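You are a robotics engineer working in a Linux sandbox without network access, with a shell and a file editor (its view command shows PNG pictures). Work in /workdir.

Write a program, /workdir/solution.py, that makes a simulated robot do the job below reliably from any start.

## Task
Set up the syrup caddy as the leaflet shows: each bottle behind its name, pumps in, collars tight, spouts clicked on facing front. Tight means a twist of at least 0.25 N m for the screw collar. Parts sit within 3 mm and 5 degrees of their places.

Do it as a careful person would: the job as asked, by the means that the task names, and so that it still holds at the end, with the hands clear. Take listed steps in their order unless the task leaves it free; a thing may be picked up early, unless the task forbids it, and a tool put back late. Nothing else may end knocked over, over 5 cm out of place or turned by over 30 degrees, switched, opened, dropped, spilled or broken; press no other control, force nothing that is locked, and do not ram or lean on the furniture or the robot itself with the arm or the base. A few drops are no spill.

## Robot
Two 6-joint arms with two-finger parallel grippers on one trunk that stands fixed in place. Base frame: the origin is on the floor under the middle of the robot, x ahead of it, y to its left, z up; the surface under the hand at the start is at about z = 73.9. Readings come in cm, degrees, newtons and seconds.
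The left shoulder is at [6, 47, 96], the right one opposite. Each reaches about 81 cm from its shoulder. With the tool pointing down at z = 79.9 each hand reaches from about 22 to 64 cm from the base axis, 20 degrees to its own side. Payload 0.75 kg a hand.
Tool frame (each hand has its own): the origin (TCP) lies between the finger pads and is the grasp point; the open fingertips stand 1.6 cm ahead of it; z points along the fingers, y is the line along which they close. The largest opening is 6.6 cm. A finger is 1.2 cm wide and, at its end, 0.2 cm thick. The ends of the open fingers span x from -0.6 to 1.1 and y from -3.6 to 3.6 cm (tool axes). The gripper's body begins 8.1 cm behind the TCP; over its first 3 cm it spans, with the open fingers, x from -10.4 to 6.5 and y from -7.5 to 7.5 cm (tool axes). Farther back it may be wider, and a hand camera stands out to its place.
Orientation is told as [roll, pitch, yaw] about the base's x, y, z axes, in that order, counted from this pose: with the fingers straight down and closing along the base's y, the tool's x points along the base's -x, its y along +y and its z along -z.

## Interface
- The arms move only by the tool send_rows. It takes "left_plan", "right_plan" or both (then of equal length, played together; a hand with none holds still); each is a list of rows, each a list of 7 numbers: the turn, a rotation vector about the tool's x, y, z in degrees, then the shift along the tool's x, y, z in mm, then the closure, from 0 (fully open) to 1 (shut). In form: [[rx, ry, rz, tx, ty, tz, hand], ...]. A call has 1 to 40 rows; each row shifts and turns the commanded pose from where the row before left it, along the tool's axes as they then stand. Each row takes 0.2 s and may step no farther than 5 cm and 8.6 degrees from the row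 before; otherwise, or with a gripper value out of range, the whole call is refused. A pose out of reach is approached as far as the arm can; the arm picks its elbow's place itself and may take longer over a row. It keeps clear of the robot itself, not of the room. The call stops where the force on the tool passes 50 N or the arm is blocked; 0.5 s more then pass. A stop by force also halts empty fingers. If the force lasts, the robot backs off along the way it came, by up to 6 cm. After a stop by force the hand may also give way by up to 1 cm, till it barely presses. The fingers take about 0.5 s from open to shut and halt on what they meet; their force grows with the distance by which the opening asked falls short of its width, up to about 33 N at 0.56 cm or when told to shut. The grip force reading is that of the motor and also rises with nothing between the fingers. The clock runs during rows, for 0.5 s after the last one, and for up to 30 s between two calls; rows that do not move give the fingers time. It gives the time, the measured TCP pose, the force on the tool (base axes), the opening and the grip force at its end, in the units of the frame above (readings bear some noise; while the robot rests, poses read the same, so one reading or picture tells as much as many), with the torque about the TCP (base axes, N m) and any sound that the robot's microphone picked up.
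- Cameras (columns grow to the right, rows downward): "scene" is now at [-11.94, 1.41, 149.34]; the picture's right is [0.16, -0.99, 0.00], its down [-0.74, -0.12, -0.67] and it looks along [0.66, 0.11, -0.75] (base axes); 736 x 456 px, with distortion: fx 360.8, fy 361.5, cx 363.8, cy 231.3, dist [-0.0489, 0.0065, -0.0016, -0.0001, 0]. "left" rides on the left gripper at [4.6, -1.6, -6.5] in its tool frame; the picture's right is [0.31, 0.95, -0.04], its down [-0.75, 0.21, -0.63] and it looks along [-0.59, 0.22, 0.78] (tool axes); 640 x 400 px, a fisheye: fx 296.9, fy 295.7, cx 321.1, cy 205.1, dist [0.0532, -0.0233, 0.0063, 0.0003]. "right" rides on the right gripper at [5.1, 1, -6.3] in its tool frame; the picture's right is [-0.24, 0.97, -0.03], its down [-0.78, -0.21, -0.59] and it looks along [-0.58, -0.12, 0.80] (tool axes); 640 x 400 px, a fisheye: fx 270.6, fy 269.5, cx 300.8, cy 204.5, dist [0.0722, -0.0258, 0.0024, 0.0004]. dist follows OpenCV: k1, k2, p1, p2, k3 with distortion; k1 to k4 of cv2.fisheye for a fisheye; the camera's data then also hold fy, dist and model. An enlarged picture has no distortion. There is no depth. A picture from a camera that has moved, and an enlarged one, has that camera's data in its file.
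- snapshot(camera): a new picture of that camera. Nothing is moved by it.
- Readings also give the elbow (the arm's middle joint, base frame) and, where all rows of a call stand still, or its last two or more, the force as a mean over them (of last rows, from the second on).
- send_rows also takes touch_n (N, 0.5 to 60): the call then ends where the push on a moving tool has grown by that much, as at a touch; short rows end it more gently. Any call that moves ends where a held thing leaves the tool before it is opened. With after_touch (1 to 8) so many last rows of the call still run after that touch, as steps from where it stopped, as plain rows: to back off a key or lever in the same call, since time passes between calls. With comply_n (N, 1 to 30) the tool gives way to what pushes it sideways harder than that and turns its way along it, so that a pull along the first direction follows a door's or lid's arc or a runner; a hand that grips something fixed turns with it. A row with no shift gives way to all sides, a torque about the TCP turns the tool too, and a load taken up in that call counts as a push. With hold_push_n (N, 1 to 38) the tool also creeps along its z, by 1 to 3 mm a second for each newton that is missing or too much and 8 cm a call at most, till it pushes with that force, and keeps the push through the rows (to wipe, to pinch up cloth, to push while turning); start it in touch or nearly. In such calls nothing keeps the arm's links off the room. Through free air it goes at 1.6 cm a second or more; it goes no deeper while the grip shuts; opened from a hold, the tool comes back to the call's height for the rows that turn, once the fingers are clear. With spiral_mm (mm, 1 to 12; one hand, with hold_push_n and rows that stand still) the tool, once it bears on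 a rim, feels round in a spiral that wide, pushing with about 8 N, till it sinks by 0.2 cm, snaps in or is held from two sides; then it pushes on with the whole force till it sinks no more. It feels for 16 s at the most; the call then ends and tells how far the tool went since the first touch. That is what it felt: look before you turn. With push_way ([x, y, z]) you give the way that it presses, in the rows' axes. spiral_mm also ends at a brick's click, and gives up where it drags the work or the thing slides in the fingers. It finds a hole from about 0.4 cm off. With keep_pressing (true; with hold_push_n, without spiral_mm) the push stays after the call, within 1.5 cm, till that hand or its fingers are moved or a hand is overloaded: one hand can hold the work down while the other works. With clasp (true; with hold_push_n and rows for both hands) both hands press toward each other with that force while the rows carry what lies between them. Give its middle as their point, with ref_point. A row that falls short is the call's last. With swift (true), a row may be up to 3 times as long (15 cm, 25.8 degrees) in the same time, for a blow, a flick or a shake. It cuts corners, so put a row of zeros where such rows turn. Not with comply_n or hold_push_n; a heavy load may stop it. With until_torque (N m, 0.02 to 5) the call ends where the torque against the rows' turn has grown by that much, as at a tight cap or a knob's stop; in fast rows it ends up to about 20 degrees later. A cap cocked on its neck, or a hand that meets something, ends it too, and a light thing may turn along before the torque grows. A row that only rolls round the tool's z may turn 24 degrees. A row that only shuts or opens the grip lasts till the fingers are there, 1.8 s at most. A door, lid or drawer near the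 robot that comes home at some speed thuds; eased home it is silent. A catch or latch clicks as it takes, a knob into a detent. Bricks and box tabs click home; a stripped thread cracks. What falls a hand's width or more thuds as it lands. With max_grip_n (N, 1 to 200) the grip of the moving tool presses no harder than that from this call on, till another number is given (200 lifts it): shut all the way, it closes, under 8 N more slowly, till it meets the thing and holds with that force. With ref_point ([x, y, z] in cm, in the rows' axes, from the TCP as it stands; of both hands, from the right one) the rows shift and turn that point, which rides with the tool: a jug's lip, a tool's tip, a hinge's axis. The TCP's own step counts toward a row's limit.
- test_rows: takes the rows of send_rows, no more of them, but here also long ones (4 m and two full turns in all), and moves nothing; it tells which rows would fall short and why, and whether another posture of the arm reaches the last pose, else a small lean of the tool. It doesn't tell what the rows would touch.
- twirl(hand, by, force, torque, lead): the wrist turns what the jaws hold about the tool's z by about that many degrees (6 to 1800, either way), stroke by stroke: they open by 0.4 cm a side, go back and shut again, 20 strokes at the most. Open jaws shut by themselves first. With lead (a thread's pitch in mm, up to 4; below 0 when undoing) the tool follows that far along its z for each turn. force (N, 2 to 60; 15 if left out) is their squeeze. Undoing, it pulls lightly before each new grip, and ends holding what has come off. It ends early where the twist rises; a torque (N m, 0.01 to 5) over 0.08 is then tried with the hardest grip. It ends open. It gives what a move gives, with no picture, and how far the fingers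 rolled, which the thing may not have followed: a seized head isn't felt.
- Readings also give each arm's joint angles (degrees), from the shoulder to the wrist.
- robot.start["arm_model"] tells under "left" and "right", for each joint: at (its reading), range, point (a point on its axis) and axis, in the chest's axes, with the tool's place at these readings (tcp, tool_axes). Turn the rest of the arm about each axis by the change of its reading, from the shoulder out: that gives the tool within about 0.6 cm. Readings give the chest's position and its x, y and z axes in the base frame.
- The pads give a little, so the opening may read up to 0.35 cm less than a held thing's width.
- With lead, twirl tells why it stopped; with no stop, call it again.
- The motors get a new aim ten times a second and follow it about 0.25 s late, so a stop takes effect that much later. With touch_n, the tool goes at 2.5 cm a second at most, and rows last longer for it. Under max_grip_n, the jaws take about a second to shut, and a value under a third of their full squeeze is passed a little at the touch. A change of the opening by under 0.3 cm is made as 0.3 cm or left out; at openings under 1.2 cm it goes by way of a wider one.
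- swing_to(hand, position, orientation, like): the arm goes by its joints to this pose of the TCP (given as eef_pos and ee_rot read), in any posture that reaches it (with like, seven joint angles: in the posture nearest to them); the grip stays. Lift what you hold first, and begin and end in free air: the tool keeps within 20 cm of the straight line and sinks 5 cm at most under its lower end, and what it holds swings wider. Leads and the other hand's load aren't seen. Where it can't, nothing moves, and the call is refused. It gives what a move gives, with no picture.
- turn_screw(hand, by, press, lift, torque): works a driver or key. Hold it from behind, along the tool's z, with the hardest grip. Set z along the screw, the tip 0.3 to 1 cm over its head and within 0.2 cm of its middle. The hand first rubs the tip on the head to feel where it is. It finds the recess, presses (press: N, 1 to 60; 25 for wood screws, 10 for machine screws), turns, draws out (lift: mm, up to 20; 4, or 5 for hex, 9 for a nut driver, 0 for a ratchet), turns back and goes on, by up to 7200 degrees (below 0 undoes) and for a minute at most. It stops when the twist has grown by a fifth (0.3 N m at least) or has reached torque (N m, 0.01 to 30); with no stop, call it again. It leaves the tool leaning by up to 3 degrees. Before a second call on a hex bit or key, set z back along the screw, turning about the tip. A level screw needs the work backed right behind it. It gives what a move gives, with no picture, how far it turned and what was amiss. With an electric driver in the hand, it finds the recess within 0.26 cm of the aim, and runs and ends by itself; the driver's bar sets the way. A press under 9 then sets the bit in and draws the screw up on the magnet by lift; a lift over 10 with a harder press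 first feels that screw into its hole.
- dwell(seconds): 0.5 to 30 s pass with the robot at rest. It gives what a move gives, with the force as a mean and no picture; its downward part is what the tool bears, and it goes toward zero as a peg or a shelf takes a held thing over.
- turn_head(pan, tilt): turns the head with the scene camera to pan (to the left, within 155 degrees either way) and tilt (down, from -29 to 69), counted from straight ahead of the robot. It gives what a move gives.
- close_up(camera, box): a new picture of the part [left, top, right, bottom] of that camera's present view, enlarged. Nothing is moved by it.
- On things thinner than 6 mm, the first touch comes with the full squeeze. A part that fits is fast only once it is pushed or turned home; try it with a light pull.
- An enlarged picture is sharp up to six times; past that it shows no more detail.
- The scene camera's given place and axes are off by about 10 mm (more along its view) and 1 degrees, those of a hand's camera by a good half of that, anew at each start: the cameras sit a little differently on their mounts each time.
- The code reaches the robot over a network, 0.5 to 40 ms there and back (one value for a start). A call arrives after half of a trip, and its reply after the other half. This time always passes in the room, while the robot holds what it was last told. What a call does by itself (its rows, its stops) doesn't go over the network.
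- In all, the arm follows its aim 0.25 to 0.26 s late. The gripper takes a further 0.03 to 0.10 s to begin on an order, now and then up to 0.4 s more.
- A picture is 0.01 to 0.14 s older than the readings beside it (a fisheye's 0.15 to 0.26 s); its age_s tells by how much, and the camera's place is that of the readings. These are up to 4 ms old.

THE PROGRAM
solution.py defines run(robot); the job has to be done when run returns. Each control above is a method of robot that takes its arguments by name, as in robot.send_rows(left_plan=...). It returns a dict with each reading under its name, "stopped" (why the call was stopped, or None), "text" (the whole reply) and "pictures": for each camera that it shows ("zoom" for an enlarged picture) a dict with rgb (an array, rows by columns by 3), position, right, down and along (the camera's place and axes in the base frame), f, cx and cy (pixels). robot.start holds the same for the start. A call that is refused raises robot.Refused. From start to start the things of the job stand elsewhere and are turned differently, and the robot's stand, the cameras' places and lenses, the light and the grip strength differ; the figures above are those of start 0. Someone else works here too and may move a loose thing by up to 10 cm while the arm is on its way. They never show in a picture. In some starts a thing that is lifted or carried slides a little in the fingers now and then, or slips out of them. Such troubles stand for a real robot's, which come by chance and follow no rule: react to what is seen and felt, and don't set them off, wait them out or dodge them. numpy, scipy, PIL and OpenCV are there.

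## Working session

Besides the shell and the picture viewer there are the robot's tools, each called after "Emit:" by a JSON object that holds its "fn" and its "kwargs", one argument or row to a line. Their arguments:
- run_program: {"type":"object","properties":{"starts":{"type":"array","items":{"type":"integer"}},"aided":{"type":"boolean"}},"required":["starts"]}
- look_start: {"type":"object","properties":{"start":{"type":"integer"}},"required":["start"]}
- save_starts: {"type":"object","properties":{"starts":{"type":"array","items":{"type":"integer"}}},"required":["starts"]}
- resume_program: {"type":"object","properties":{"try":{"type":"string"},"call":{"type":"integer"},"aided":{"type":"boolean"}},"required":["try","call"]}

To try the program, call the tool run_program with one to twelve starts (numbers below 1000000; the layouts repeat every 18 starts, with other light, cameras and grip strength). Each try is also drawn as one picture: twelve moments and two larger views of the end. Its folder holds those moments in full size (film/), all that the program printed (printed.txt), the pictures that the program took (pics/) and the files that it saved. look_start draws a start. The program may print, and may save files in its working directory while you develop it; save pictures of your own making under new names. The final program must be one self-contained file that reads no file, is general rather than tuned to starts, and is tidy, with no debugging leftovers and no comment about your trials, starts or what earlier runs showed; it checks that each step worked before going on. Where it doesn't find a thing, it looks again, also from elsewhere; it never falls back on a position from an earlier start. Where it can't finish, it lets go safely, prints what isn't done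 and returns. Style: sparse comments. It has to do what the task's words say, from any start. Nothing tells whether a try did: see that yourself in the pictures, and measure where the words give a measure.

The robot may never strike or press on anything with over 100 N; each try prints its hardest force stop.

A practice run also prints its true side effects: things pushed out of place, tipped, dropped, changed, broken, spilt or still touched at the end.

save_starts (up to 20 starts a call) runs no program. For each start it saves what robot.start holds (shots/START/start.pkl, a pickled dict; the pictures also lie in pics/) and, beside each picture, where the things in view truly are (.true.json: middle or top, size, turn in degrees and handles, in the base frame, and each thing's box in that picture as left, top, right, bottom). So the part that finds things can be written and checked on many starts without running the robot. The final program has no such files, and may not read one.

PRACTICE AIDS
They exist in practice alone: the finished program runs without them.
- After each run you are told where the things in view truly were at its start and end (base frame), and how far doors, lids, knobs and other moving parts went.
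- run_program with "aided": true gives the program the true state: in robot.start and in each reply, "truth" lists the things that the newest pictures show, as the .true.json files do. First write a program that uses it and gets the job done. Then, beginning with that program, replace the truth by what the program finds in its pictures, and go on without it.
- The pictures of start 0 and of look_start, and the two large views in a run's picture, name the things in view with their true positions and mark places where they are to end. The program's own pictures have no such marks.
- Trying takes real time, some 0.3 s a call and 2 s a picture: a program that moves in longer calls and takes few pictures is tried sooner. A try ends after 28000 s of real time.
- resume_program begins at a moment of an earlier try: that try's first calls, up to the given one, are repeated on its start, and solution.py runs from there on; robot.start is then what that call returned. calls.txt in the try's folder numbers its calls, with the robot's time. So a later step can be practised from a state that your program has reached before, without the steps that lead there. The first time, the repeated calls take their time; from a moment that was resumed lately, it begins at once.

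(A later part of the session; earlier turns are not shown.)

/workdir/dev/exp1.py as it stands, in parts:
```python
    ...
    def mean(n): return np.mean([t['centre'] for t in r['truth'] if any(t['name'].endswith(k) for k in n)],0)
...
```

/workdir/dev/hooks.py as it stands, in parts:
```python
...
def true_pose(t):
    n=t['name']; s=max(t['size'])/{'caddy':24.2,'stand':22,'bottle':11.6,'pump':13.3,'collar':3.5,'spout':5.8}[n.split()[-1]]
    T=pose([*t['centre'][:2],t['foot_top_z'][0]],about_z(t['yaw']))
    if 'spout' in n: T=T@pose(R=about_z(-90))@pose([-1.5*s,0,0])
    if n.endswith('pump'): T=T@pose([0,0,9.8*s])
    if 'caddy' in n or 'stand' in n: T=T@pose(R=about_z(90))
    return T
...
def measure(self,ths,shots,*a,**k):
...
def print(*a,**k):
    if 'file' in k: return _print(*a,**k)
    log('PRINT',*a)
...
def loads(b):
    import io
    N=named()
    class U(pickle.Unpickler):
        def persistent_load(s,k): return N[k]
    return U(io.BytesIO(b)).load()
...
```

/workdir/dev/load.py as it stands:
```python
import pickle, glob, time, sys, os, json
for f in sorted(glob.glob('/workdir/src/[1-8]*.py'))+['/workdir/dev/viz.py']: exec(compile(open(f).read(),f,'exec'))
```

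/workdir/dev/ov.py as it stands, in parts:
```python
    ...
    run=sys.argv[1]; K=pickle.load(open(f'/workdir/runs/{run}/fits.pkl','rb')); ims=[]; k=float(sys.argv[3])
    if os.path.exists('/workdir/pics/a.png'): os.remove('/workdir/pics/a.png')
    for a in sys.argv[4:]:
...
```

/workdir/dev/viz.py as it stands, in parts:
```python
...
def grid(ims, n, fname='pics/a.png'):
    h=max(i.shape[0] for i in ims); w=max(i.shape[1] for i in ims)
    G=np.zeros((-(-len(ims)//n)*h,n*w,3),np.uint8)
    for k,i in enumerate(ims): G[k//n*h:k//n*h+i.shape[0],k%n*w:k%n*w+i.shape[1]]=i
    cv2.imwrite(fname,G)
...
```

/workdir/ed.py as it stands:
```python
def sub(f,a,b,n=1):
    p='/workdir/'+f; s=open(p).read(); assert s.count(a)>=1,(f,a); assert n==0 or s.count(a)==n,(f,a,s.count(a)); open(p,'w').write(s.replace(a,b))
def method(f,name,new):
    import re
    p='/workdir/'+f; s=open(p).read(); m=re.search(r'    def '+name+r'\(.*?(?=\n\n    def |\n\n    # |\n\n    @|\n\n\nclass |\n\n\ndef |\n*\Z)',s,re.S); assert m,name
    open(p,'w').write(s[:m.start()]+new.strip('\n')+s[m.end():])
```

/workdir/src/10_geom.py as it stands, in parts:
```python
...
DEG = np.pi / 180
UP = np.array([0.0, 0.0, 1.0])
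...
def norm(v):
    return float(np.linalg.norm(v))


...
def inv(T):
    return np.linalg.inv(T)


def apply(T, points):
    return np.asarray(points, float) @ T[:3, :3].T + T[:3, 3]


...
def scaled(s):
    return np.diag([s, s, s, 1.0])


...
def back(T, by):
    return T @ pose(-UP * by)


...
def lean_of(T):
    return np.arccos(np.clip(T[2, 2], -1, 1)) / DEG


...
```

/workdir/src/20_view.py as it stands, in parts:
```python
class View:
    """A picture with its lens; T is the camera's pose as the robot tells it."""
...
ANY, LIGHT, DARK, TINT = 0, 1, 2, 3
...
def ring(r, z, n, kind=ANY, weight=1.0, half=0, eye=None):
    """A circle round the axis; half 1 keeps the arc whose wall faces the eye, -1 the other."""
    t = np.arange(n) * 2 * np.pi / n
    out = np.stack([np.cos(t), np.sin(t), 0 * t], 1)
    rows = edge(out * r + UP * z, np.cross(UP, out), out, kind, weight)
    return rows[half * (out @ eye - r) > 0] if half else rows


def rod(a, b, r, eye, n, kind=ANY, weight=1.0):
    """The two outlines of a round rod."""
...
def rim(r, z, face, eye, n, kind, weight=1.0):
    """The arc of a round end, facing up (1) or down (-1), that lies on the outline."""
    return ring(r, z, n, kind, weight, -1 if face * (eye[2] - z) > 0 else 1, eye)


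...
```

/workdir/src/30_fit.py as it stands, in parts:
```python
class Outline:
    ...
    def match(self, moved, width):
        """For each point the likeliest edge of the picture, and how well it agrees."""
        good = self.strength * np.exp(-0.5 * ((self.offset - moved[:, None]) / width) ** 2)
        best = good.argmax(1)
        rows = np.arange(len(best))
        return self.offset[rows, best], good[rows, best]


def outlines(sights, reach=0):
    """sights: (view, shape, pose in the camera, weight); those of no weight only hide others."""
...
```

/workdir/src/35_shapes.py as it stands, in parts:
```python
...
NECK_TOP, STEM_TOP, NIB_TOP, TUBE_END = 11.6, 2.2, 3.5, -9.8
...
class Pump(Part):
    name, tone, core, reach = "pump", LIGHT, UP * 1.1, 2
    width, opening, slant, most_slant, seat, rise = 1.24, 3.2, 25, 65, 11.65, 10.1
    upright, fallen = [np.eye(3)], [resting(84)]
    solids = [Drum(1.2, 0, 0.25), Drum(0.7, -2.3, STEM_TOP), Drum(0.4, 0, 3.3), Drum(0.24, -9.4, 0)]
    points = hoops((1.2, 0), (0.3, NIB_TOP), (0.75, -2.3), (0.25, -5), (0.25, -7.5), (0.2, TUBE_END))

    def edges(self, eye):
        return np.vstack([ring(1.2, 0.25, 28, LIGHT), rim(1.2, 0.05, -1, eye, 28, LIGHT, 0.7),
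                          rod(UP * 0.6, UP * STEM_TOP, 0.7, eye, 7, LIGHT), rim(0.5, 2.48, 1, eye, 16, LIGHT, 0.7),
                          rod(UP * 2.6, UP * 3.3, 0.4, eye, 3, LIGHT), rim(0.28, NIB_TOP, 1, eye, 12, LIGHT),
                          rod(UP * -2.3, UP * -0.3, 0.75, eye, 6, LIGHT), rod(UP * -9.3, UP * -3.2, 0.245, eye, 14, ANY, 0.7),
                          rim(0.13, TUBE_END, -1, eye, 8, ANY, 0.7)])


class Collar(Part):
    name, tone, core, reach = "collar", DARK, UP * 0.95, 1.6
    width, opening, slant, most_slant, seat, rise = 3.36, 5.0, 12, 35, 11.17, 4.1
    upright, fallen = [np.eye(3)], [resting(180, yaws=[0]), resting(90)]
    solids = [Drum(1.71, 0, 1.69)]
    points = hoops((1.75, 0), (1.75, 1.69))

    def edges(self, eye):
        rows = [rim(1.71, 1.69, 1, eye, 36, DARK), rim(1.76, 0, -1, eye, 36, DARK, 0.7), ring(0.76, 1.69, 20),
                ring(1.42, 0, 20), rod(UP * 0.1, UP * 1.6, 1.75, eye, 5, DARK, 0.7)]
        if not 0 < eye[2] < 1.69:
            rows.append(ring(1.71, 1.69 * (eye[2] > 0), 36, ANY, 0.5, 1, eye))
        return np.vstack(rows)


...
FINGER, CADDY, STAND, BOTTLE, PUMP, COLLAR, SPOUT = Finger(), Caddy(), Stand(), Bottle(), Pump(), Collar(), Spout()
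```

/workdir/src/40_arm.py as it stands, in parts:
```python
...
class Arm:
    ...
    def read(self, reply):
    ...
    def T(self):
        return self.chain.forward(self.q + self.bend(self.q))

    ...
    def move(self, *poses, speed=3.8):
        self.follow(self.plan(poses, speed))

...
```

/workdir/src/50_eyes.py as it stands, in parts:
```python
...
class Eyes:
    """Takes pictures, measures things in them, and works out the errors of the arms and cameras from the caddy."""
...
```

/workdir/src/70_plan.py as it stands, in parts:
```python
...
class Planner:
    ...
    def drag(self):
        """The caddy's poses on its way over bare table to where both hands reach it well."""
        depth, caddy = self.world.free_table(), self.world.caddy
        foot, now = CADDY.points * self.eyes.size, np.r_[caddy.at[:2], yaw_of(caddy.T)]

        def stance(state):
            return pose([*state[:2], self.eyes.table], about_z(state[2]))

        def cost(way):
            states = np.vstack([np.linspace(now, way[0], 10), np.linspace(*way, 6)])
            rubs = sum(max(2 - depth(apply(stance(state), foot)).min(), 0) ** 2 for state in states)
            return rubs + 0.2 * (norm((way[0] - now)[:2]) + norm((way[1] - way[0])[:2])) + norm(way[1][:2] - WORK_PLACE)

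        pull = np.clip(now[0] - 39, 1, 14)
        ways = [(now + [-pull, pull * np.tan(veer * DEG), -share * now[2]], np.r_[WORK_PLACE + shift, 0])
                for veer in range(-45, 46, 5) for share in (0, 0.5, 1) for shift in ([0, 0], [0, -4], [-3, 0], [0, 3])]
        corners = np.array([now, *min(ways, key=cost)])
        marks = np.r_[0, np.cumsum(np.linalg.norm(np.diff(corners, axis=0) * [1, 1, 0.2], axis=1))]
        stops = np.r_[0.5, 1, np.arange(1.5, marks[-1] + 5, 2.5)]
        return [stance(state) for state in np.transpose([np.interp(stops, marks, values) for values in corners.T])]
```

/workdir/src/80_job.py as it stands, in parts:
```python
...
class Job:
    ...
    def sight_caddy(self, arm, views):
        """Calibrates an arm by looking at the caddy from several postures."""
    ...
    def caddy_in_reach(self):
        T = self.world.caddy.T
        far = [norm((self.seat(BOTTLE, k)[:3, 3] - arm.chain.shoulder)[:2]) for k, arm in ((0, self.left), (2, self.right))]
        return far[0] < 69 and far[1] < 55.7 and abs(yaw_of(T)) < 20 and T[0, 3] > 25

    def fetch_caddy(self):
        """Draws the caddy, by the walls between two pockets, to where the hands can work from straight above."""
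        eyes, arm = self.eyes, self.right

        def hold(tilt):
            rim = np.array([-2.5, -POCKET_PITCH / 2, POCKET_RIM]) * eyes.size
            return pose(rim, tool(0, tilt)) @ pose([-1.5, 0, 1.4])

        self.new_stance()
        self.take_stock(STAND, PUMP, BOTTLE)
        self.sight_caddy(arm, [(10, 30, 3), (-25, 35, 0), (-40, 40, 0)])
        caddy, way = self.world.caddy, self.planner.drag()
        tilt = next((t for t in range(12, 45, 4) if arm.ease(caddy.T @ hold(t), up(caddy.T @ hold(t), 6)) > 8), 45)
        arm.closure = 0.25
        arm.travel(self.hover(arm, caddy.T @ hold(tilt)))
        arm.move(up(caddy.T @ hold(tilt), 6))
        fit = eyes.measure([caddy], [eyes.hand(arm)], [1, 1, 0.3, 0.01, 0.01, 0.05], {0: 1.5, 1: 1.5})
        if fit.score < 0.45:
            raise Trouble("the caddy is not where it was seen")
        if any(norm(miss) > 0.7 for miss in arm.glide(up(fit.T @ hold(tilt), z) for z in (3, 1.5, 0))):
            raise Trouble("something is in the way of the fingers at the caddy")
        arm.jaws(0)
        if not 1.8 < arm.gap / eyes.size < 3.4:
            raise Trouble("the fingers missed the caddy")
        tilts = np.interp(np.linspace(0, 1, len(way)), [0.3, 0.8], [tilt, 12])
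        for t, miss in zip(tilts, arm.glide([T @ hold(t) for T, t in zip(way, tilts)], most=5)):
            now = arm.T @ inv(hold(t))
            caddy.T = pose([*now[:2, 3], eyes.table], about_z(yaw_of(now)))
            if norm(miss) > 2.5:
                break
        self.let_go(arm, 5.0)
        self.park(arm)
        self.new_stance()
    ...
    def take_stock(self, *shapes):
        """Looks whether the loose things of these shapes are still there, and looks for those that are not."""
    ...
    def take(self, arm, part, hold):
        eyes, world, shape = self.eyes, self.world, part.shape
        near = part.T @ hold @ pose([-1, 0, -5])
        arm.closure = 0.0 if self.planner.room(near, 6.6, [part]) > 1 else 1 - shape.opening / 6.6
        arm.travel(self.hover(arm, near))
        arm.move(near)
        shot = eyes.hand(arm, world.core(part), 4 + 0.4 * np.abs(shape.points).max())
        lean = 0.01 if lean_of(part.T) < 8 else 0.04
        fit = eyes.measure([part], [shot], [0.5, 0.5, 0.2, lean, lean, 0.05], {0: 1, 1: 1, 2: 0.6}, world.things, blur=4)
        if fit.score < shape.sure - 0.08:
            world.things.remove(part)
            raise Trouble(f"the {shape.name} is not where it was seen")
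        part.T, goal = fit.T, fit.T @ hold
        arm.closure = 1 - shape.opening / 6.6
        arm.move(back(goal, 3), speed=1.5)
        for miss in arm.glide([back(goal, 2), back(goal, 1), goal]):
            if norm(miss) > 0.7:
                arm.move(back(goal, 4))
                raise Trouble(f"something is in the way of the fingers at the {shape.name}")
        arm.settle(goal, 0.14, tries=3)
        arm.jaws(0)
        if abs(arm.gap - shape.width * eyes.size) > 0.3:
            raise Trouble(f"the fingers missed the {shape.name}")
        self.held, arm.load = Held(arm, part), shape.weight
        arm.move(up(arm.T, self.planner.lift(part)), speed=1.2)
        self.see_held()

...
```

Emit:
{"fn": "run_program", "kwargs": {
  "starts": [15,17,16],
  "aided": true
}}

```text
start 15: the program ran to its end; ended at 168 s after 118 calls; force stops 0; side effects: none; picture: runs/022_start15/film.png
truly, at the start (base frame, cm): syrup caddy middle [56.7, -4.7, 77.3], turned -93.0 degrees; rose syrup bottle middle [53.8, 24.3, 81.6], turned -105.0 degrees; syrup pump middle [64.7, -24.6, 83.2], turned 168.0 degrees; melon syrup bottle middle [58.3, 31.0, 81.6], turned 171.0 degrees; syrup pump middle [64.8, -30.9, 83.2], turned 30.0 degrees; palm sugar syrup bottle middle [54.4, 16.5, 81.6], turned 173.0 degrees; syrup pump middle [64.9, -37.2, 83.2], turned 143.0 degrees; screw collar middle [58.4, -23.2, 76.4], turned -65.0 degrees; pump spout middle [51.8, -23.1, 76.9], turned 96.0 degrees; screw collar middle [56.2, -31.8, 76.4], turned 4.0 degrees; pump spout middle [49.7, -31.2, 76.9], turned -170.0 degrees; screw collar middle [58.9, -39.2, 76.4], turned -104.0 degrees; pump spout middle [50.9, -39.3, 76.9], turned 106.0 degrees
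truly, at the end (base frame, cm): syrup caddy middle [31.6, -7.6, 77.3], turned -92.0 degrees; rose syrup bottle middle [53.8, 24.3, 81.6], turned -105.0 degrees; syrup pump middle [64.7, -24.6, 83.2], turned 168.0 degrees; melon syrup bottle middle [58.3, 31.0, 81.6], turned 171.0 degrees; syrup pump middle [64.8, -30.9, 83.2], turned 30.0 degrees; palm sugar syrup bottle middle [54.4, 16.5, 81.6], turned 173.0 degrees; syrup pump middle [64.9, -37.2, 83.2], turned 143.0 degrees; screw collar middle [58.4, -23.2, 76.4], turned -65.0 degrees; pump spout middle [51.8, -23.1, 76.9], turned 96.0 degrees; screw collar middle [56.2, -31.8, 76.4], turned 4.0 degrees; pump spout middle [49.7, -31.2, 76.9], turned -170.0 degrees; screw collar middle [58.9, -39.2, 76.4], turned -104.0 degrees; pump spout middle [50.9, -39.3, 76.9], turned 106.0 degrees; napkin middle [51.3, 49.3, 76.7], its own corners [[51.6, 47.5, 74.8], [55.9, 40.3, 75.8], [53.6, 38.6, 74.8], [40.3, 57.3, 74.8]], 31% lying open

start 17: the program ran to its end; ended at 104 s after 70 calls; force stops 0; side effects: none; picture: runs/022_start17/film.png
truly, at the start (base frame, cm): syrup caddy middle [55.7, -6.6, 76.2], turned -70.0 degrees; rose syrup bottle middle [53.9, 26.5, 80.2], turned -119.0 degrees; syrup pump middle [63.8, -26.0, 81.6], turned -13.0 degrees; palm sugar syrup bottle middle [51.2, 19.9, 80.2], turned 91.0 degrees; syrup pump middle [63.6, -31.8, 81.6], turned 144.0 degrees; melon syrup bottle middle [52.6, 13.7, 80.2], turned 6.0 degrees; syrup pump middle [63.3, -37.6, 81.6], turned 28.0 degrees; screw collar middle [58.8, -25.5, 75.4], turned -27.0 degrees; pump spout middle [51.6, -25.5, 75.8], turned 118.0 degrees; screw collar middle [56.4, -31.4, 75.4], turned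 41.0 degrees; pump spout middle [52.2, -31.8, 75.8], turned 158.0 degrees; screw collar middle [56.6, -36.3, 75.4], turned -128.0 degrees; pump spout middle [50.8, -38.3, 75.8], turned 72.0 degrees; pump stand middle [57.1, -31.5, 79.2], turned -92.0 degrees; bottle board middle [53.5, 20.0, 74.4], turned -84.0 degrees
truly, at the end (base frame, cm): syrup caddy middle [31.4, -6.5, 76.2], turned -89.0 degrees; rose syrup bottle middle [53.9, 26.5, 80.2], turned -119.0 degrees; syrup pump middle [63.8, -26.0, 81.6], turned -13.0 degrees; palm sugar syrup bottle middle [51.2, 19.9, 80.2], turned 91.0 degrees; syrup pump middle [63.6, -31.8, 81.6], turned 144.0 degrees; melon syrup bottle middle [52.6, 13.7, 80.2], turned 6.0 degrees; syrup pump middle [63.3, -37.6, 81.6], turned 28.0 degrees; screw collar middle [58.8, -25.5, 75.4], turned -27.0 degrees; pump spout middle [51.6, -25.5, 75.8], turned 118.0 degrees; screw collar middle [56.4, -31.4, 75.4], turned 41.0 degrees; pump spout middle [52.2, -31.8, 75.8], turned 158.0 degrees; screw collar middle [56.6, -36.3, 75.4], turned -128.0 degrees; pump spout middle [50.8, -38.3, 75.8], turned 72.0 degrees; napkin middle [50.4, 50.0, 75.7], its own corners [[50.6, 48.2, 73.8], [54.9, 41.0, 74.8], [52.6, 39.3, 73.8], [39.5, 58.2, 73.8]], 31% lying open

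start 16: the program ran to its end; ended at 105 s after 72 calls; force stops 0; side effects: none; picture: runs/022_start16/film.png
truly, at the start (base frame, cm): syrup caddy middle [59.7, -6.2, 76.8], turned -80.0 degrees; palm sugar syrup bottle middle [51.4, 16.4, 80.9], turned 68.0 degrees; syrup pump middle [65.7, -27.6, 82.4], turned -99.0 degrees; melon syrup bottle middle [55.5, 29.5, 80.9], turned 110.0 degrees; syrup pump middle [64.9, -33.5, 82.4], turned -32.0 degrees; rose syrup bottle middle [52.6, 22.4, 80.9], turned 159.0 degrees; syrup pump middle [64.0, -39.5, 82.4], turned -166.0 degrees; screw collar middle [60.7, -26.4, 76.0], turned -118.0 degrees; pump spout middle [53.2, -25.7, 76.4], turned -102.0 degrees; screw collar middle [59.7, -32.1, 76.0], turned -4.0 degrees; pump spout middle [51.8, -30.6, 76.4], turned 7.0 degrees; screw collar middle [56.3, -38.5, 76.0], turned -158.0 degrees; pump spout middle [51.5, -38.6, 76.4], turned -153.0 degrees; pump stand middle [58.3, -32.6, 79.9], turned -98.0 degrees; bottle board middle [52.6, 22.4, 74.9], turned -112.0 degrees
truly, at the end (base frame, cm): syrup caddy middle [30.0, -6.7, 76.8], turned -90.0 degrees; palm sugar syrup bottle middle [51.4, 16.4, 80.9], turned 68.0 degrees; syrup pump middle [65.7, -27.6, 82.4], turned -99.0 degrees; melon syrup bottle middle [55.5, 29.5, 80.9], turned 110.0 degrees; syrup pump middle [64.9, -33.5, 82.4], turned -32.0 degrees; rose syrup bottle middle [52.6, 22.4, 80.9], turned 159.0 degrees; syrup pump middle [64.0, -39.5, 82.4], turned -166.0 degrees; screw collar middle [60.7, -26.4, 76.0], turned -118.0 degrees; pump spout middle [53.2, -25.7, 76.4], turned -102.0 degrees; screw collar middle [59.7, -32.1, 76.0], turned -4.0 degrees;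 pump spout middle [51.8, -30.6, 76.4], turned 7.0 degrees; screw collar middle [56.3, -38.5, 76.0], turned -158.0 degrees; pump spout middle [51.5, -38.6, 76.4], turned -153.0 degrees; napkin middle [48.6, 47.4, 76.2], its own corners [[48.9, 45.6, 74.4], [53.6, 38.6, 75.4], [51.4, 36.8, 74.4], [37.2, 54.9, 74.4]], 31% lying open
```

```bash
cd /workdir && for s in 15 17 16; do grep -E "glide|PRINT|jaws 0|send_rows|swing_to" runs/022_start$s/log.txt | cut -c1-330; echo; done
```

```text
47 glide [[-2 -12 -32] [8 7 36] [-8 -4 8]]
48 jaws 0 2.72 0.0s
62 send_rows {'right hand out of reach, approached as far as the arm can': "row 2 (row 2: the arm would meet the robot's body; short by 0.3 cm and 1.0 degrees)"}
63 glide [[33 -6 9] [36 -24 12] [53 -37 13] [90 -112 16] [123 -151 15] [130 -127 22] [73 -82 37] [78 -44 46] [56 -5 55] [61 10 56] [37 19 59] [47 25 59] [76 20 53]]
63 PRINT fetch_caddy: the right arm was stopped: out of reach
105 glide [[-2 5 5] [11 -4 0] [4 -1 -6]]
106 jaws 0 2.72 0.0s
110 glide [[39 5 -6] [50 -21 -2] [42 -32 -1] [34 -34 -1]]
118 PRINT caddy [('caddy', [31.6, -7.6, 77.3], -2.0)] []

47 glide [[15 -4 4] [-10 0 3] [12 9 20]]
48 jaws 0 2.51 0.0s
62 glide [[54 -1 19] [33 -37 17] [35 -52 16] [84 -95 16] [101 -100 11] [38 -77 -4] [-5 -23 -10] [-4 3 -7] [-12 16 -7] [-13 6 -5] [-24 -3 -3] [-27 13 -4] [-10 2 -1] [-9 3 -1]]
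70 PRINT caddy [('caddy', [31.4, -6.5, 76.2], 1.0)] []

47 glide [[4 8 32] [-10 -8 -43] [4 7 15]]
48 jaws 0 2.59 0.0s
64 glide [[25 -10 22] [43 -27 23] [42 -41 22] [76 -105 20] [95 -131 19] [55 -82 22] [40 -38 25] [11 1 24] [1 38 25] [-14 45 21] [-14 32 21] [-10 12 17] [15 4 14] [16 7 8] [0 13 3] [0 13 3]]
72 PRINT caddy [('caddy', [30.0, -6.7, 76.8], 0.0)] []
```

```bash
cd /workdir && cat > t.py <<'E'
from ed import *
J='src/80_job.py'; P='src/70_plan.py'
sub(J,"[0.3, 0.8], [tilt, 12])","[0.5, 0.87], [tilt, 0])")
sub(J,'''        self.take_stock(STAND, PUMP, BOTTLE)
        self.sight_caddy(arm,''','''        self.take_stock(STAND, PUMP, BOTTLE)
        if self.caddy_in_reach():
            return
        self.sight_caddy(arm,''')
sub(P,"np.r_[0.5, 1, np.arange(1.5, marks[-1] + 5, 2.5)]","np.r_[np.arange(0.6, 4, 0.6), 4.6, np.arange(6, marks[-1] + 5, 2.5)]")
E
python t.py; cat > dev/bench.py <<'E'
# replays recorded fits offline
exec(open('/workdir/dev/load.py').read())
exec(open('/workdir/dev/hooks.py').read()); Eyes.measure=_measure; print=_print
import functools
@functools.lru_cache(None)
def files(run):
    calls=[int(l.split()[0]) for l in open(f'/workdir/runs/{run}/calls.txt') if 'snapshot' in l or 'close_up' in l]
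    fs=sorted([f for f in glob.glob(f'/workdir/runs/{run}/pics/*.png') if not f.split('/')[-1].startswith('000')],key=lambda f:int(f.split('/')[-1].split('_')[0]))
    return dict(zip(calls[::-1],fs[::-1]))
def load_view(run,n):
    f=files(run)[n]; pic=json.load(open(f[:-3]+'json')); pic['rgb']=cv2.imread(f)[...,::-1]; return View(pic)
def records(runs,caller,name):
    for d in sorted(sum([glob.glob(f'/workdir/runs/{r}_start*') for r in runs],[])):
        run=d.split('/')[-1]
        for b in pickle.load(open(d+'/bench.pkl','rb')):
            c,size,ths,shots,a,k,truth=loads(b)
            if c==caller and ths[0].shape.name==name:
                for s in shots: s.view=load_view(run,s.n)
                e=Eyes(None,None); e.size=size
                yield run,e,ths,shots,list(a),k,truth
def draw(e,ths,shot,fit,screens=(),k=1.0,tag=''):
    v=shot.view; im=cv2.resize(v.rgb[...,::-1].astype(np.uint8),None,fx=k,fy=k,interpolation=cv2.INTER_AREA)
    S=[(v,t.shape,shot.back@fit.move@t.T@scaled(e.size),1) for t in ths]+[(v,FINGER,shot.back@F,0) for F in shot.fingers]+[(v,t.shape,shot.back@t.T@scaled(e.size),0) for t in screens if t not in ths]
    pts=[]
    for o in outlines(S,5):
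        off,good=o.match(np.zeros(len(o.uv)),1.0); pts.append(o.uv*k)
        for (x,y),g in zip(o.uv,good): cv2.circle(im,(int(((x+.5)*k-.5)*16),int(((y+.5)*k-.5)*16)),16,(0,255,255) if g>.2 else (255,0,255),-1,cv2.LINE_AA,4)
    return im,np.vstack(pts)
E
cat > t3.py <<'E'
exec(open('/workdir/dev/bench.py').read())
ims=[]
for run,e,ths,shots,a,k,truth in records(['020'],'see_held','pump'):
    if len(a)>4: continue
    f=e.measure(ths,shots,*a,**k)
    if len(ims)<8 and (f.score<0.33 or len(ims)%3==0):
        im,p=draw(e,ths,shots[0],f,k=1.5); c=np.clip(p.mean(0).astype(int),[110,0],[850,0]); im=im[:560,c[0]-95:c[0]+95].copy(); cv2.putText(im,f'{run[9:]}:{shots[0].n} {f.score:.2f}',(3,14),0,.5,(0,255,255)); ims.append(im)
grid(ims,8,'/workdir/pics/a.png')
E
python t3.py
```

```text
(no output)
```

View /workdir/pics/a.png

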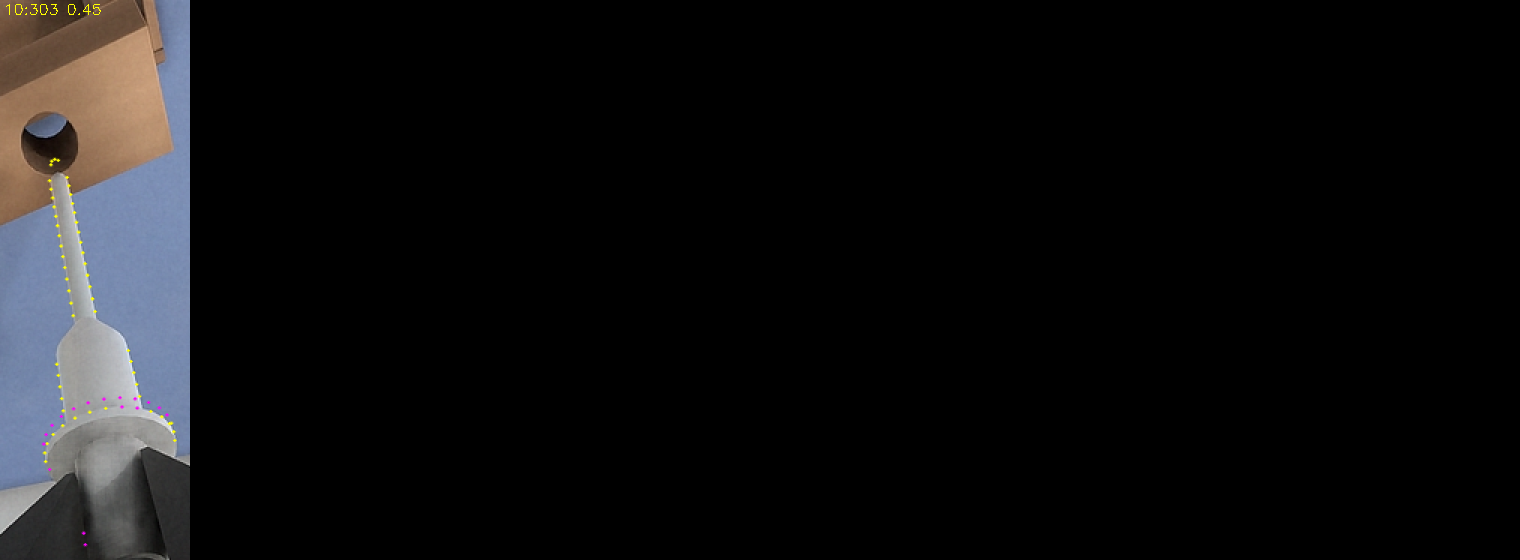

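```bash
cd /workdir && cat > t3.py <<'E'
exec(open('/workdir/dev/bench.py').read())
ims=[];seen=set()
for run,e,ths,shots,a,k,truth in records(['020'],'see_held','pump'):
    if len(a)>4 or run in seen: continue
    seen.add(run)
    f=e.measure(ths,shots,*a,**k); print(run,f.x[:3],f.x[3:]/DEG,f.score); f.move=np.eye(4)
    im,p=draw(e,ths,shots[0],f,k=2); c=np.clip(p.mean(0).astype(int),[120,0],[1150,0]); im=im[60:900,c[0]-125:c[0]+115].copy(); cv2.putText(im,f'{run[9:]}:{shots[0].n} {f.score:.2f}',(3,14),0,.5,(0,255,255)); ims.append(im)
grid(ims[:7],7,'/workdir/pics/a.png')
E
python t3.py; sed -n '/^def edge/,$p' src/20_view.py | head -80
```

```text
020_start10 [-0.05  0.06  0.22] [-0.05  0.67  0.16] 0.4505309795694294
020_start11 [0.2  0.09 0.17] [-0.24 -0.83  0.3 ] 0.40922905747367955
020_start12 [0.14 0.08 0.12] [ 0.35 -0.86 -0.43] 0.4504374644341292
020_start13 [ 0.14 -0.04  0.11] [-0.08 -0.92  0.1 ] 0.44021350930072256
020_start14 [0.03 0.07 0.13] [ 0.23 -0.99 -0.1 ] 0.47597231893761044
020_start16 [0.26 0.08 0.13] [ 0.35 -0.76 -0.37] 0.4645119963802219
020_start17 [0.16 0.07 0.15] [ 0.38 -0.8  -0.38] 0.4498733495348165
020_start9 [0.1  0.02 0.32] [ 0.04 -0.68 -0.02] 0.45803688107229873
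def edge(points, tangent, outward, kind, weight):
    rows = np.zeros((len(points), 11))
    rows[:, :3], rows[:, 3:6], rows[:, 6:9], rows[:, 9], rows[:, 10] = points, tangent, outward, kind, weight
    return rows


def line(a, b, n, outward=(0, 0, 0), kind=ANY, weight=1.0):
    a, b = np.array(a, float), np.array(b, float)
    return edge(a + np.outer((np.arange(n) + 0.7) / (n + 0.4), b - a), unit(b - a), outward, kind, weight)


def frame(corners, counts, kind=ANY, weight=1.0):
    c = np.array(corners, float)
    return np.vstack([line(c[i - 1], c[i], counts[i % 2], unit((c[i - 1] + c[i]) / 2 - c.mean(0)), kind, weight)
                      for i in range(4)])


def ring(r, z, n, kind=ANY, weight=1.0, half=0, eye=None):
    """A circle round the axis; half 1 keeps the arc whose wall faces the eye, -1 the other."""
    t = np.arange(n) * 2 * np.pi / n
    out = np.stack([np.cos(t), np.sin(t), 0 * t], 1)
    rows = edge(out * r + UP * z, np.cross(UP, out), out, kind, weight)
    return rows[half * (out @ eye - r) > 0] if half else rows


def rod(a, b, r, eye, n, kind=ANY, weight=1.0):
    """The two outlines of a round rod."""
    a, b = np.array(a, float), np.array(b, float)
    axis = unit(b - a)
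    to_eye = eye - a - axis * ((eye - a) @ axis)
    c = min(r / norm(to_eye), 1.0)
    sides = [unit(to_eye) * c + s * np.cross(axis, unit(to_eye)) * np.sqrt(1 - c * c) for s in (-1, 1)]
    return np.vstack([line(a + r * o, b + r * o, n, o, kind, weight) for o in sides])


def rim(r, z, face, eye, n, kind, weight=1.0):
    """The arc of a round end, facing up (1) or down (-1), that lies on the outline."""
    return ring(r, z, n, kind, weight, -1 if face * (eye[2] - z) > 0 else 1, eye)


def dome(centre, r, eye, n, kind=ANY, weight=1.0, way=UP):
    """The outline of the half of a ball that faces the given way."""
    sight = unit(eye - centre)
    across = unit(np.cross(sight, way))
    t = (np.arange(n) + 0.5) * 2 * np.pi / n
    out = np.outer(np.cos(t), across) + np.outer(np.sin(t), np.cross(sight, across))
    return edge(centre + r * out, np.cross(sight, out), out, kind, weight)[out @ way > 0]
```

View /workdir/pics/a.png

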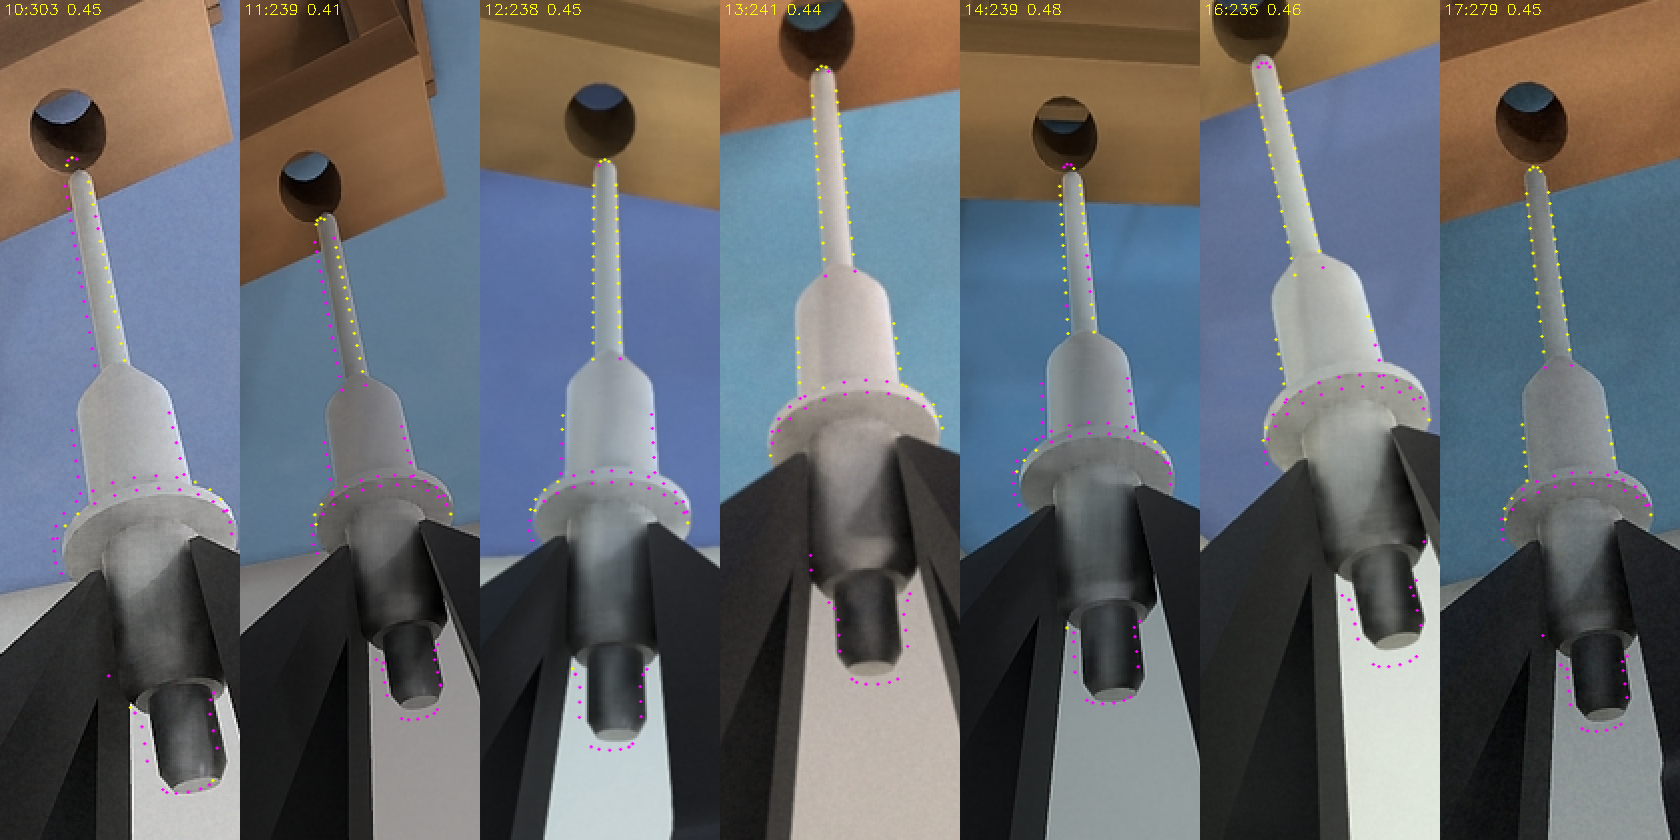

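```bash
cd /workdir && cat > t3.py <<'E'
exec(open('/workdir/dev/bench.py').read())
R={c:[r for r in records(['020'],c,'pump') if len(r[4])<=4] for c in ('see_held','seated','take','put_on')}
R['see_held']=R['see_held'][::1]
old=Pump.edges
def mk(near,p):
    def edges(self, eye):
        kind = LIGHT if norm(eye) > near else ANY
        return np.vstack([ring(1.2, p[0], 28, kind), rim(1.2, p[1], -1, eye, 28, kind, 0.7),
                          rod(UP * 0.6, UP * STEM_TOP, 0.7, eye, 7, kind), rim(0.5, p[2], 1, eye, 16, kind, 0.7),
                          rod(UP * 2.6, UP * 3.2, 0.4, eye, 4, kind), rim(0.28, p[3], 1, eye, 12, kind),
                          rod(UP * -2.3, UP * -0.3, 0.75, eye, 6, kind), rod(UP * -9.3, UP * -3.5, 0.245, eye, 14, ANY, 0.7),
                          rim(0.13, TUBE_END, -1, eye, 8, ANY, 0.7)])
    return edges
def ev(tag,cs=R):
    for c in cs:
        X=[]
        for run,e,ths,shots,a,k,truth in R[c]:
            f=e.measure(ths,shots,*a,**k); t=min(truth,key=lambda t:norm(true_pose(t)[:3,3]-f.T[:3,3]))
            X.append([f.score,*f.x[:3],*f.x[3:5]/DEG,lean_of(f.T)-t['tilt'],f.T[2,3]-true_pose(t)[2,3],norm(apply(inv(f.T),shots[0].T[:3,3]))])
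        X=np.array(X); print(tag,c,len(X),'min',X[:,0].min().round(2),'mean',X.mean(0),'sd',X.std(0))
ev('old')
Pump.edges=mk(13,[0.25,0.05,2.48,3.5]); ev('any13')
Pump.edges=mk(20,[0.25,0.05,2.48,3.5]); ev('any20',['seated','take','put_on'])
for p in ([0.25,0.05,2.35,3.4],[0.35,0.1,2.48,3.5],[0.4,0.15,2.48,3.5],[0.3,0.1,2.4,3.5]):
    Pump.edges=mk(13,p); ev(p,['see_held','seated'])
E
python t3.py
```

```text
old see_held 48 min 0.37 mean [ 0.46  0.01  0.02  0.06 -0.07  0.3   0.8   0.1   9.63] sd [0.04 0.14 0.04 0.14 0.26 1.34 0.88 0.17 0.63]
old seated 24 min 0.51 mean [ 0.59  0.    0.01  0.16  0.01 -0.    0.06  0.16 13.5 ] sd [0.04 0.08 0.13 0.05 0.06 0.05 0.04 0.1  0.6 ]
old take 24 min 0.66 mean [ 0.69  0.2  -0.17 -0.06  0.33  0.06  0.62  0.22 14.1 ] sd [0.02 0.15 0.1  0.16 0.14 0.14 0.19 0.16 0.7 ]
old put_on 25 min 0.36 mean [ 0.45  0.04  0.11  0.03  0.    0.    0.    0.03 13.61] sd [0.04 0.06 0.11 0.02 0.   0.   0.   0.08 0.72]
any13 see_held 48 min 0.52 mean [ 0.65 -0.08  0.    0.09 -0.14  0.98  0.43  0.11  9.69] sd [0.07 0.09 0.04 0.1  0.19 1.04 0.81 0.14 0.65]
any13 seated 24 min 0.53 mean [ 0.6   0.    0.01  0.16  0.   -0.    0.06  0.16 13.5 ] sd [0.04 0.08 0.13 0.05 0.06 0.06 0.05 0.1  0.6 ]
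any13 take 24 min 0.65 mean [ 0.69  0.2  -0.17 -0.06  0.32  0.06  0.62  0.22 14.1 ] sd [0.02 0.15 0.1  0.16 0.14 0.14 0.19 0.16 0.7 ]
any13 put_on 25 min 0.35 mean [ 0.46  0.04  0.11  0.03  0.    0.    0.    0.04 13.61] sd [0.06 0.06 0.11 0.02 0.   0.   0.   0.08 0.72]
any20 seated 24 min 0.58 mean [ 0.66  0.01  0.02  0.15 -0.   -0.    0.07  0.16 13.51] sd [0.04 0.08 0.13 0.05 0.06 0.06 0.05 0.1  0.61]
any20 take 24 min 0.67 mean [ 0.7   0.2  -0.17 -0.06  0.32  0.07  0.61  0.22 14.1 ] sd [0.02 0.15 0.1  0.16 0.14 0.14 0.19 0.16 0.7 ]
any20 put_on 25 min 0.38 mean [ 0.5   0.04  0.1   0.03  0.    0.    0.    0.04 13.61] sd [0.05 0.06 0.11 0.02 0.   0.   0.   0.08 0.72]
[0.25, 0.05, 2.35, 3.4] see_held 48 min 0.5 mean [ 0.63 -0.06  0.01  0.01 -0.11  0.77  0.54  0.17  9.61] sd [0.05 0.11 0.05 0.09 0.22 1.12 0.77 0.15 0.64]
[0.25, 0.05, 2.35, 3.4] seated 24 min 0.44 mean [ 0.51 -0.01 -0.    0.18 -0.02  0.02  0.08  0.19 13.47] sd [0.05 0.06 0.1  0.09 0.05 0.07 0.04 0.13 0.59]
[0.35, 0.1, 2.48, 3.5] see_held 48 min 0.5 mean [ 0.62 -0.02  0.01  0.08 -0.04  0.19  0.38  0.09  9.66] sd [0.06 0.1  0.05 0.08 0.22 0.88 0.83 0.15 0.65]
[0.35, 0.1, 2.48, 3.5] seated 24 min 0.42 mean [ 0.48 -0.04 -0.04  0.14 -0.05  0.05  0.1   0.14 13.47] sd [0.04 0.06 0.09 0.1  0.05 0.07 0.04 0.15 0.59]
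[0.4, 0.15, 2.48, 3.5] see_held 48 min 0.49 mean [ 0.61  0.01  0.02  0.09 -0.02 -0.05  0.45  0.07  9.66] sd [0.05 0.11 0.05 0.09 0.23 0.88 1.   0.16 0.64]
[0.4, 0.15, 2.48, 3.5] seated 24 min 0.39 mean [ 0.46 -0.01  0.    0.03  0.   -0.    0.05  0.03 13.58] sd [0.04 0.06 0.1  0.1  0.04 0.05 0.04 0.13 0.57]
[0.3, 0.1, 2.4, 3.5] see_held 48 min 0.51 mean [ 0.63 -0.03  0.01  0.06 -0.09  0.64  0.28  0.11  9.65] sd [0.06 0.09 0.05 0.08 0.18 0.94 0.82 0.14 0.65]
[0.3, 0.1, 2.4, 3.5] seated 24 min 0.49 mean [ 0.55 -0.04 -0.03  0.18 -0.06  0.06  0.11  0.18 13.44] sd [0.05 0.08 0.12 0.05 0.05 0.06 0.03 0.1  0.59]
```

```bash
cd /workdir && cat > t.py <<'E'
from ed import *
S='src/35_shapes.py'
s=open(S).read(); a=s.index("        return np.vstack([ring(1.2, 0.25, 28, LIGHT)"); b=s.index("\n\n\nclass Collar")
s=s[:a]+'''        kind = LIGHT if norm(eye) > 20 else ANY  # a hand nearby shades it
        return np.vstack([ring(1.2, 0.25, 28, kind), rim(1.2, 0.05, -1, eye, 28, kind, 0.7),
                          rod(UP * 0.6, UP * STEM_TOP, 0.7, eye, 7, kind), rim(0.5, 2.48, 1, eye, 16, kind, 0.7),
                          rod(UP * 2.6, UP * 3.2, 0.4, eye, 4, kind), rim(0.28, NIB_TOP, 1, eye, 12, kind),
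                          rod(UP * -2.3, UP * -0.3, 0.75, eye, 6, kind), rod(UP * -9.3, UP * -3.5, 0.245, eye, 14, ANY, 0.7),
                          rim(0.13, TUBE_END, -1, eye, 8, ANY, 0.7)])'''+s[b:]
open(S,'w').write(s)
sub(S,"65, 11.65, 10.1","65, 11.8, 10.1")
E
python t.py; cat > t3.py <<'E'
exec(open('/workdir/dev/bench.py').read())
def ev(tag,c,name):
    X=[]
    for run,e,ths,shots,a,k,truth in records(['020'],c,name):
        if len(a)>4: continue
        f=e.measure(ths,shots,*a,**k); t=min(truth,key=lambda t:norm(true_pose(t)[:3,3]-f.T[:3,3]))
        X.append([f.score,*f.x[:3],*f.x[3:5]/DEG,lean_of(f.T)-t['tilt'],f.T[2,3]-true_pose(t)[2,3],t['tilt']])
        if abs(X[-1][6])>2 or t['tilt']>2: print('  ',run,shots[0].n,np.array(X[-1]))
    X=np.array(X); print(tag,c,len(X),'min',X[:,0].min().round(2),'mean',X.mean(0),'sd',X.std(0))
for TUBE_END in (-9.8,-9.95,-10.1): ev(TUBE_END,'see_held','pump')
for n in ('bottle','collar','spout'): ev(n,'see_held',n)
E
python t3.py; grep -h -c "lower False" runs/020_start*/log.txt | xargs; grep -h -B1 -A0 "heard" runs/020_start*/log.txt | grep -c snap;  grep -h -A1 "snap" runs/020_start*/log.txt | grep press | awk '{print $3,$6}' | xargs
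```

```text
   020_start17 281 [ 0.64 -0.17 -0.04  0.1  -0.67  3.74  2.44 -0.05  1.  ]
-9.8 see_held 48 min 0.52 mean [ 0.65 -0.08  0.    0.09 -0.14  0.98  0.43  0.11  0.65] sd [0.07 0.09 0.04 0.1  0.19 1.04 0.81 0.14 0.66]
   020_start13 241 [ 0.68 -0.04 -0.05  0.22 -0.25  3.44  2.45  0.19  0.  ]
   020_start13 306 [ 0.67 -0.04 -0.    0.19 -0.21  3.26  2.63  0.23  0.  ]
   020_start13 308 [ 0.56 -0.15 -0.01  0.03 -0.13  3.54  2.43 -0.02  1.  ]
   020_start14 305 [ 0.72  0.   -0.06  0.15 -0.62  3.13  2.86  0.11  0.  ]
   020_start17 281 [ 0.63 -0.17 -0.03  0.09 -0.62  3.31  2.01 -0.05  1.  ]
   020_start17 343 [ 0.73  0.01  0.05  0.1  -0.09  1.19  2.05  0.16  0.  ]
   020_start9 255 [ 0.68 -0.01  0.02  0.2  -0.23  2.63  2.16  0.16  0.  ]
-9.95 see_held 48 min 0.52 mean [ 0.65 -0.08  0.    0.09 -0.15  1.17  0.55  0.1   0.65] sd [0.07 0.09 0.04 0.11 0.19 1.21 1.09 0.14 0.66]
   020_start14 272 [ 0.75 -0.04  0.05  0.16 -0.36  2.6   2.17  0.16  0.  ]
   020_start14 305 [ 0.72  0.   -0.06  0.14 -0.57  2.76  2.48  0.11  0.  ]
-10.1 see_held 48 min 0.52 mean [ 0.64 -0.08  0.    0.09 -0.13  0.85  0.41  0.11  0.65] sd [0.07 0.08 0.04 0.11 0.19 1.15 0.91 0.14 0.66]
   020_start9 185 [ 0.6   0.04 -0.03  0.02 -0.31 -0.21 -0.36  0.41  5.  ]
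bottle see_held 52 min 0.5 mean [ 0.61 -0.    0.    0.01  0.17 -0.04  0.17 -0.03  0.35] sd [0.04 0.06 0.05 0.1  0.39 0.29 0.4  0.18 0.78]
collar see_held 49 min 0.61 mean [ 0.72 -0.01  0.01  0.06  0.03 -0.14  0.22  0.09  0.14] sd [0.04 0.04 0.05 0.07 0.09 0.27 0.31 0.13 0.35]
   020_start11 699 [ 0.59  0.05  0.05  0.03 -0.04  0.25  2.02 -0.34  0.  ]
spout see_held 48 min 0.47 mean [ 0.64 -0.    0.    0.   -0.02 -0.03  0.06  0.05  0.75] sd [0.06 0.04 0.06 0.04 0.47 0.5  1.11 0.14 0.75]
0 0 0 0 0 0 0 0 2
24
32 26.7] 26 21. 32 30.4] 26 23.3] 38 33. 32 31.3] 32 30.2] 26 19.7] 32 30.2] 19 15.4] 19 18. 19 16.9] 26 19.4] 26 22.1] 32 34.2] 26 23.1] 32 30.2] 38 34.9] 12 7.7] 19 16. 26 23.8] 32 31.1] 26 25.6]
```

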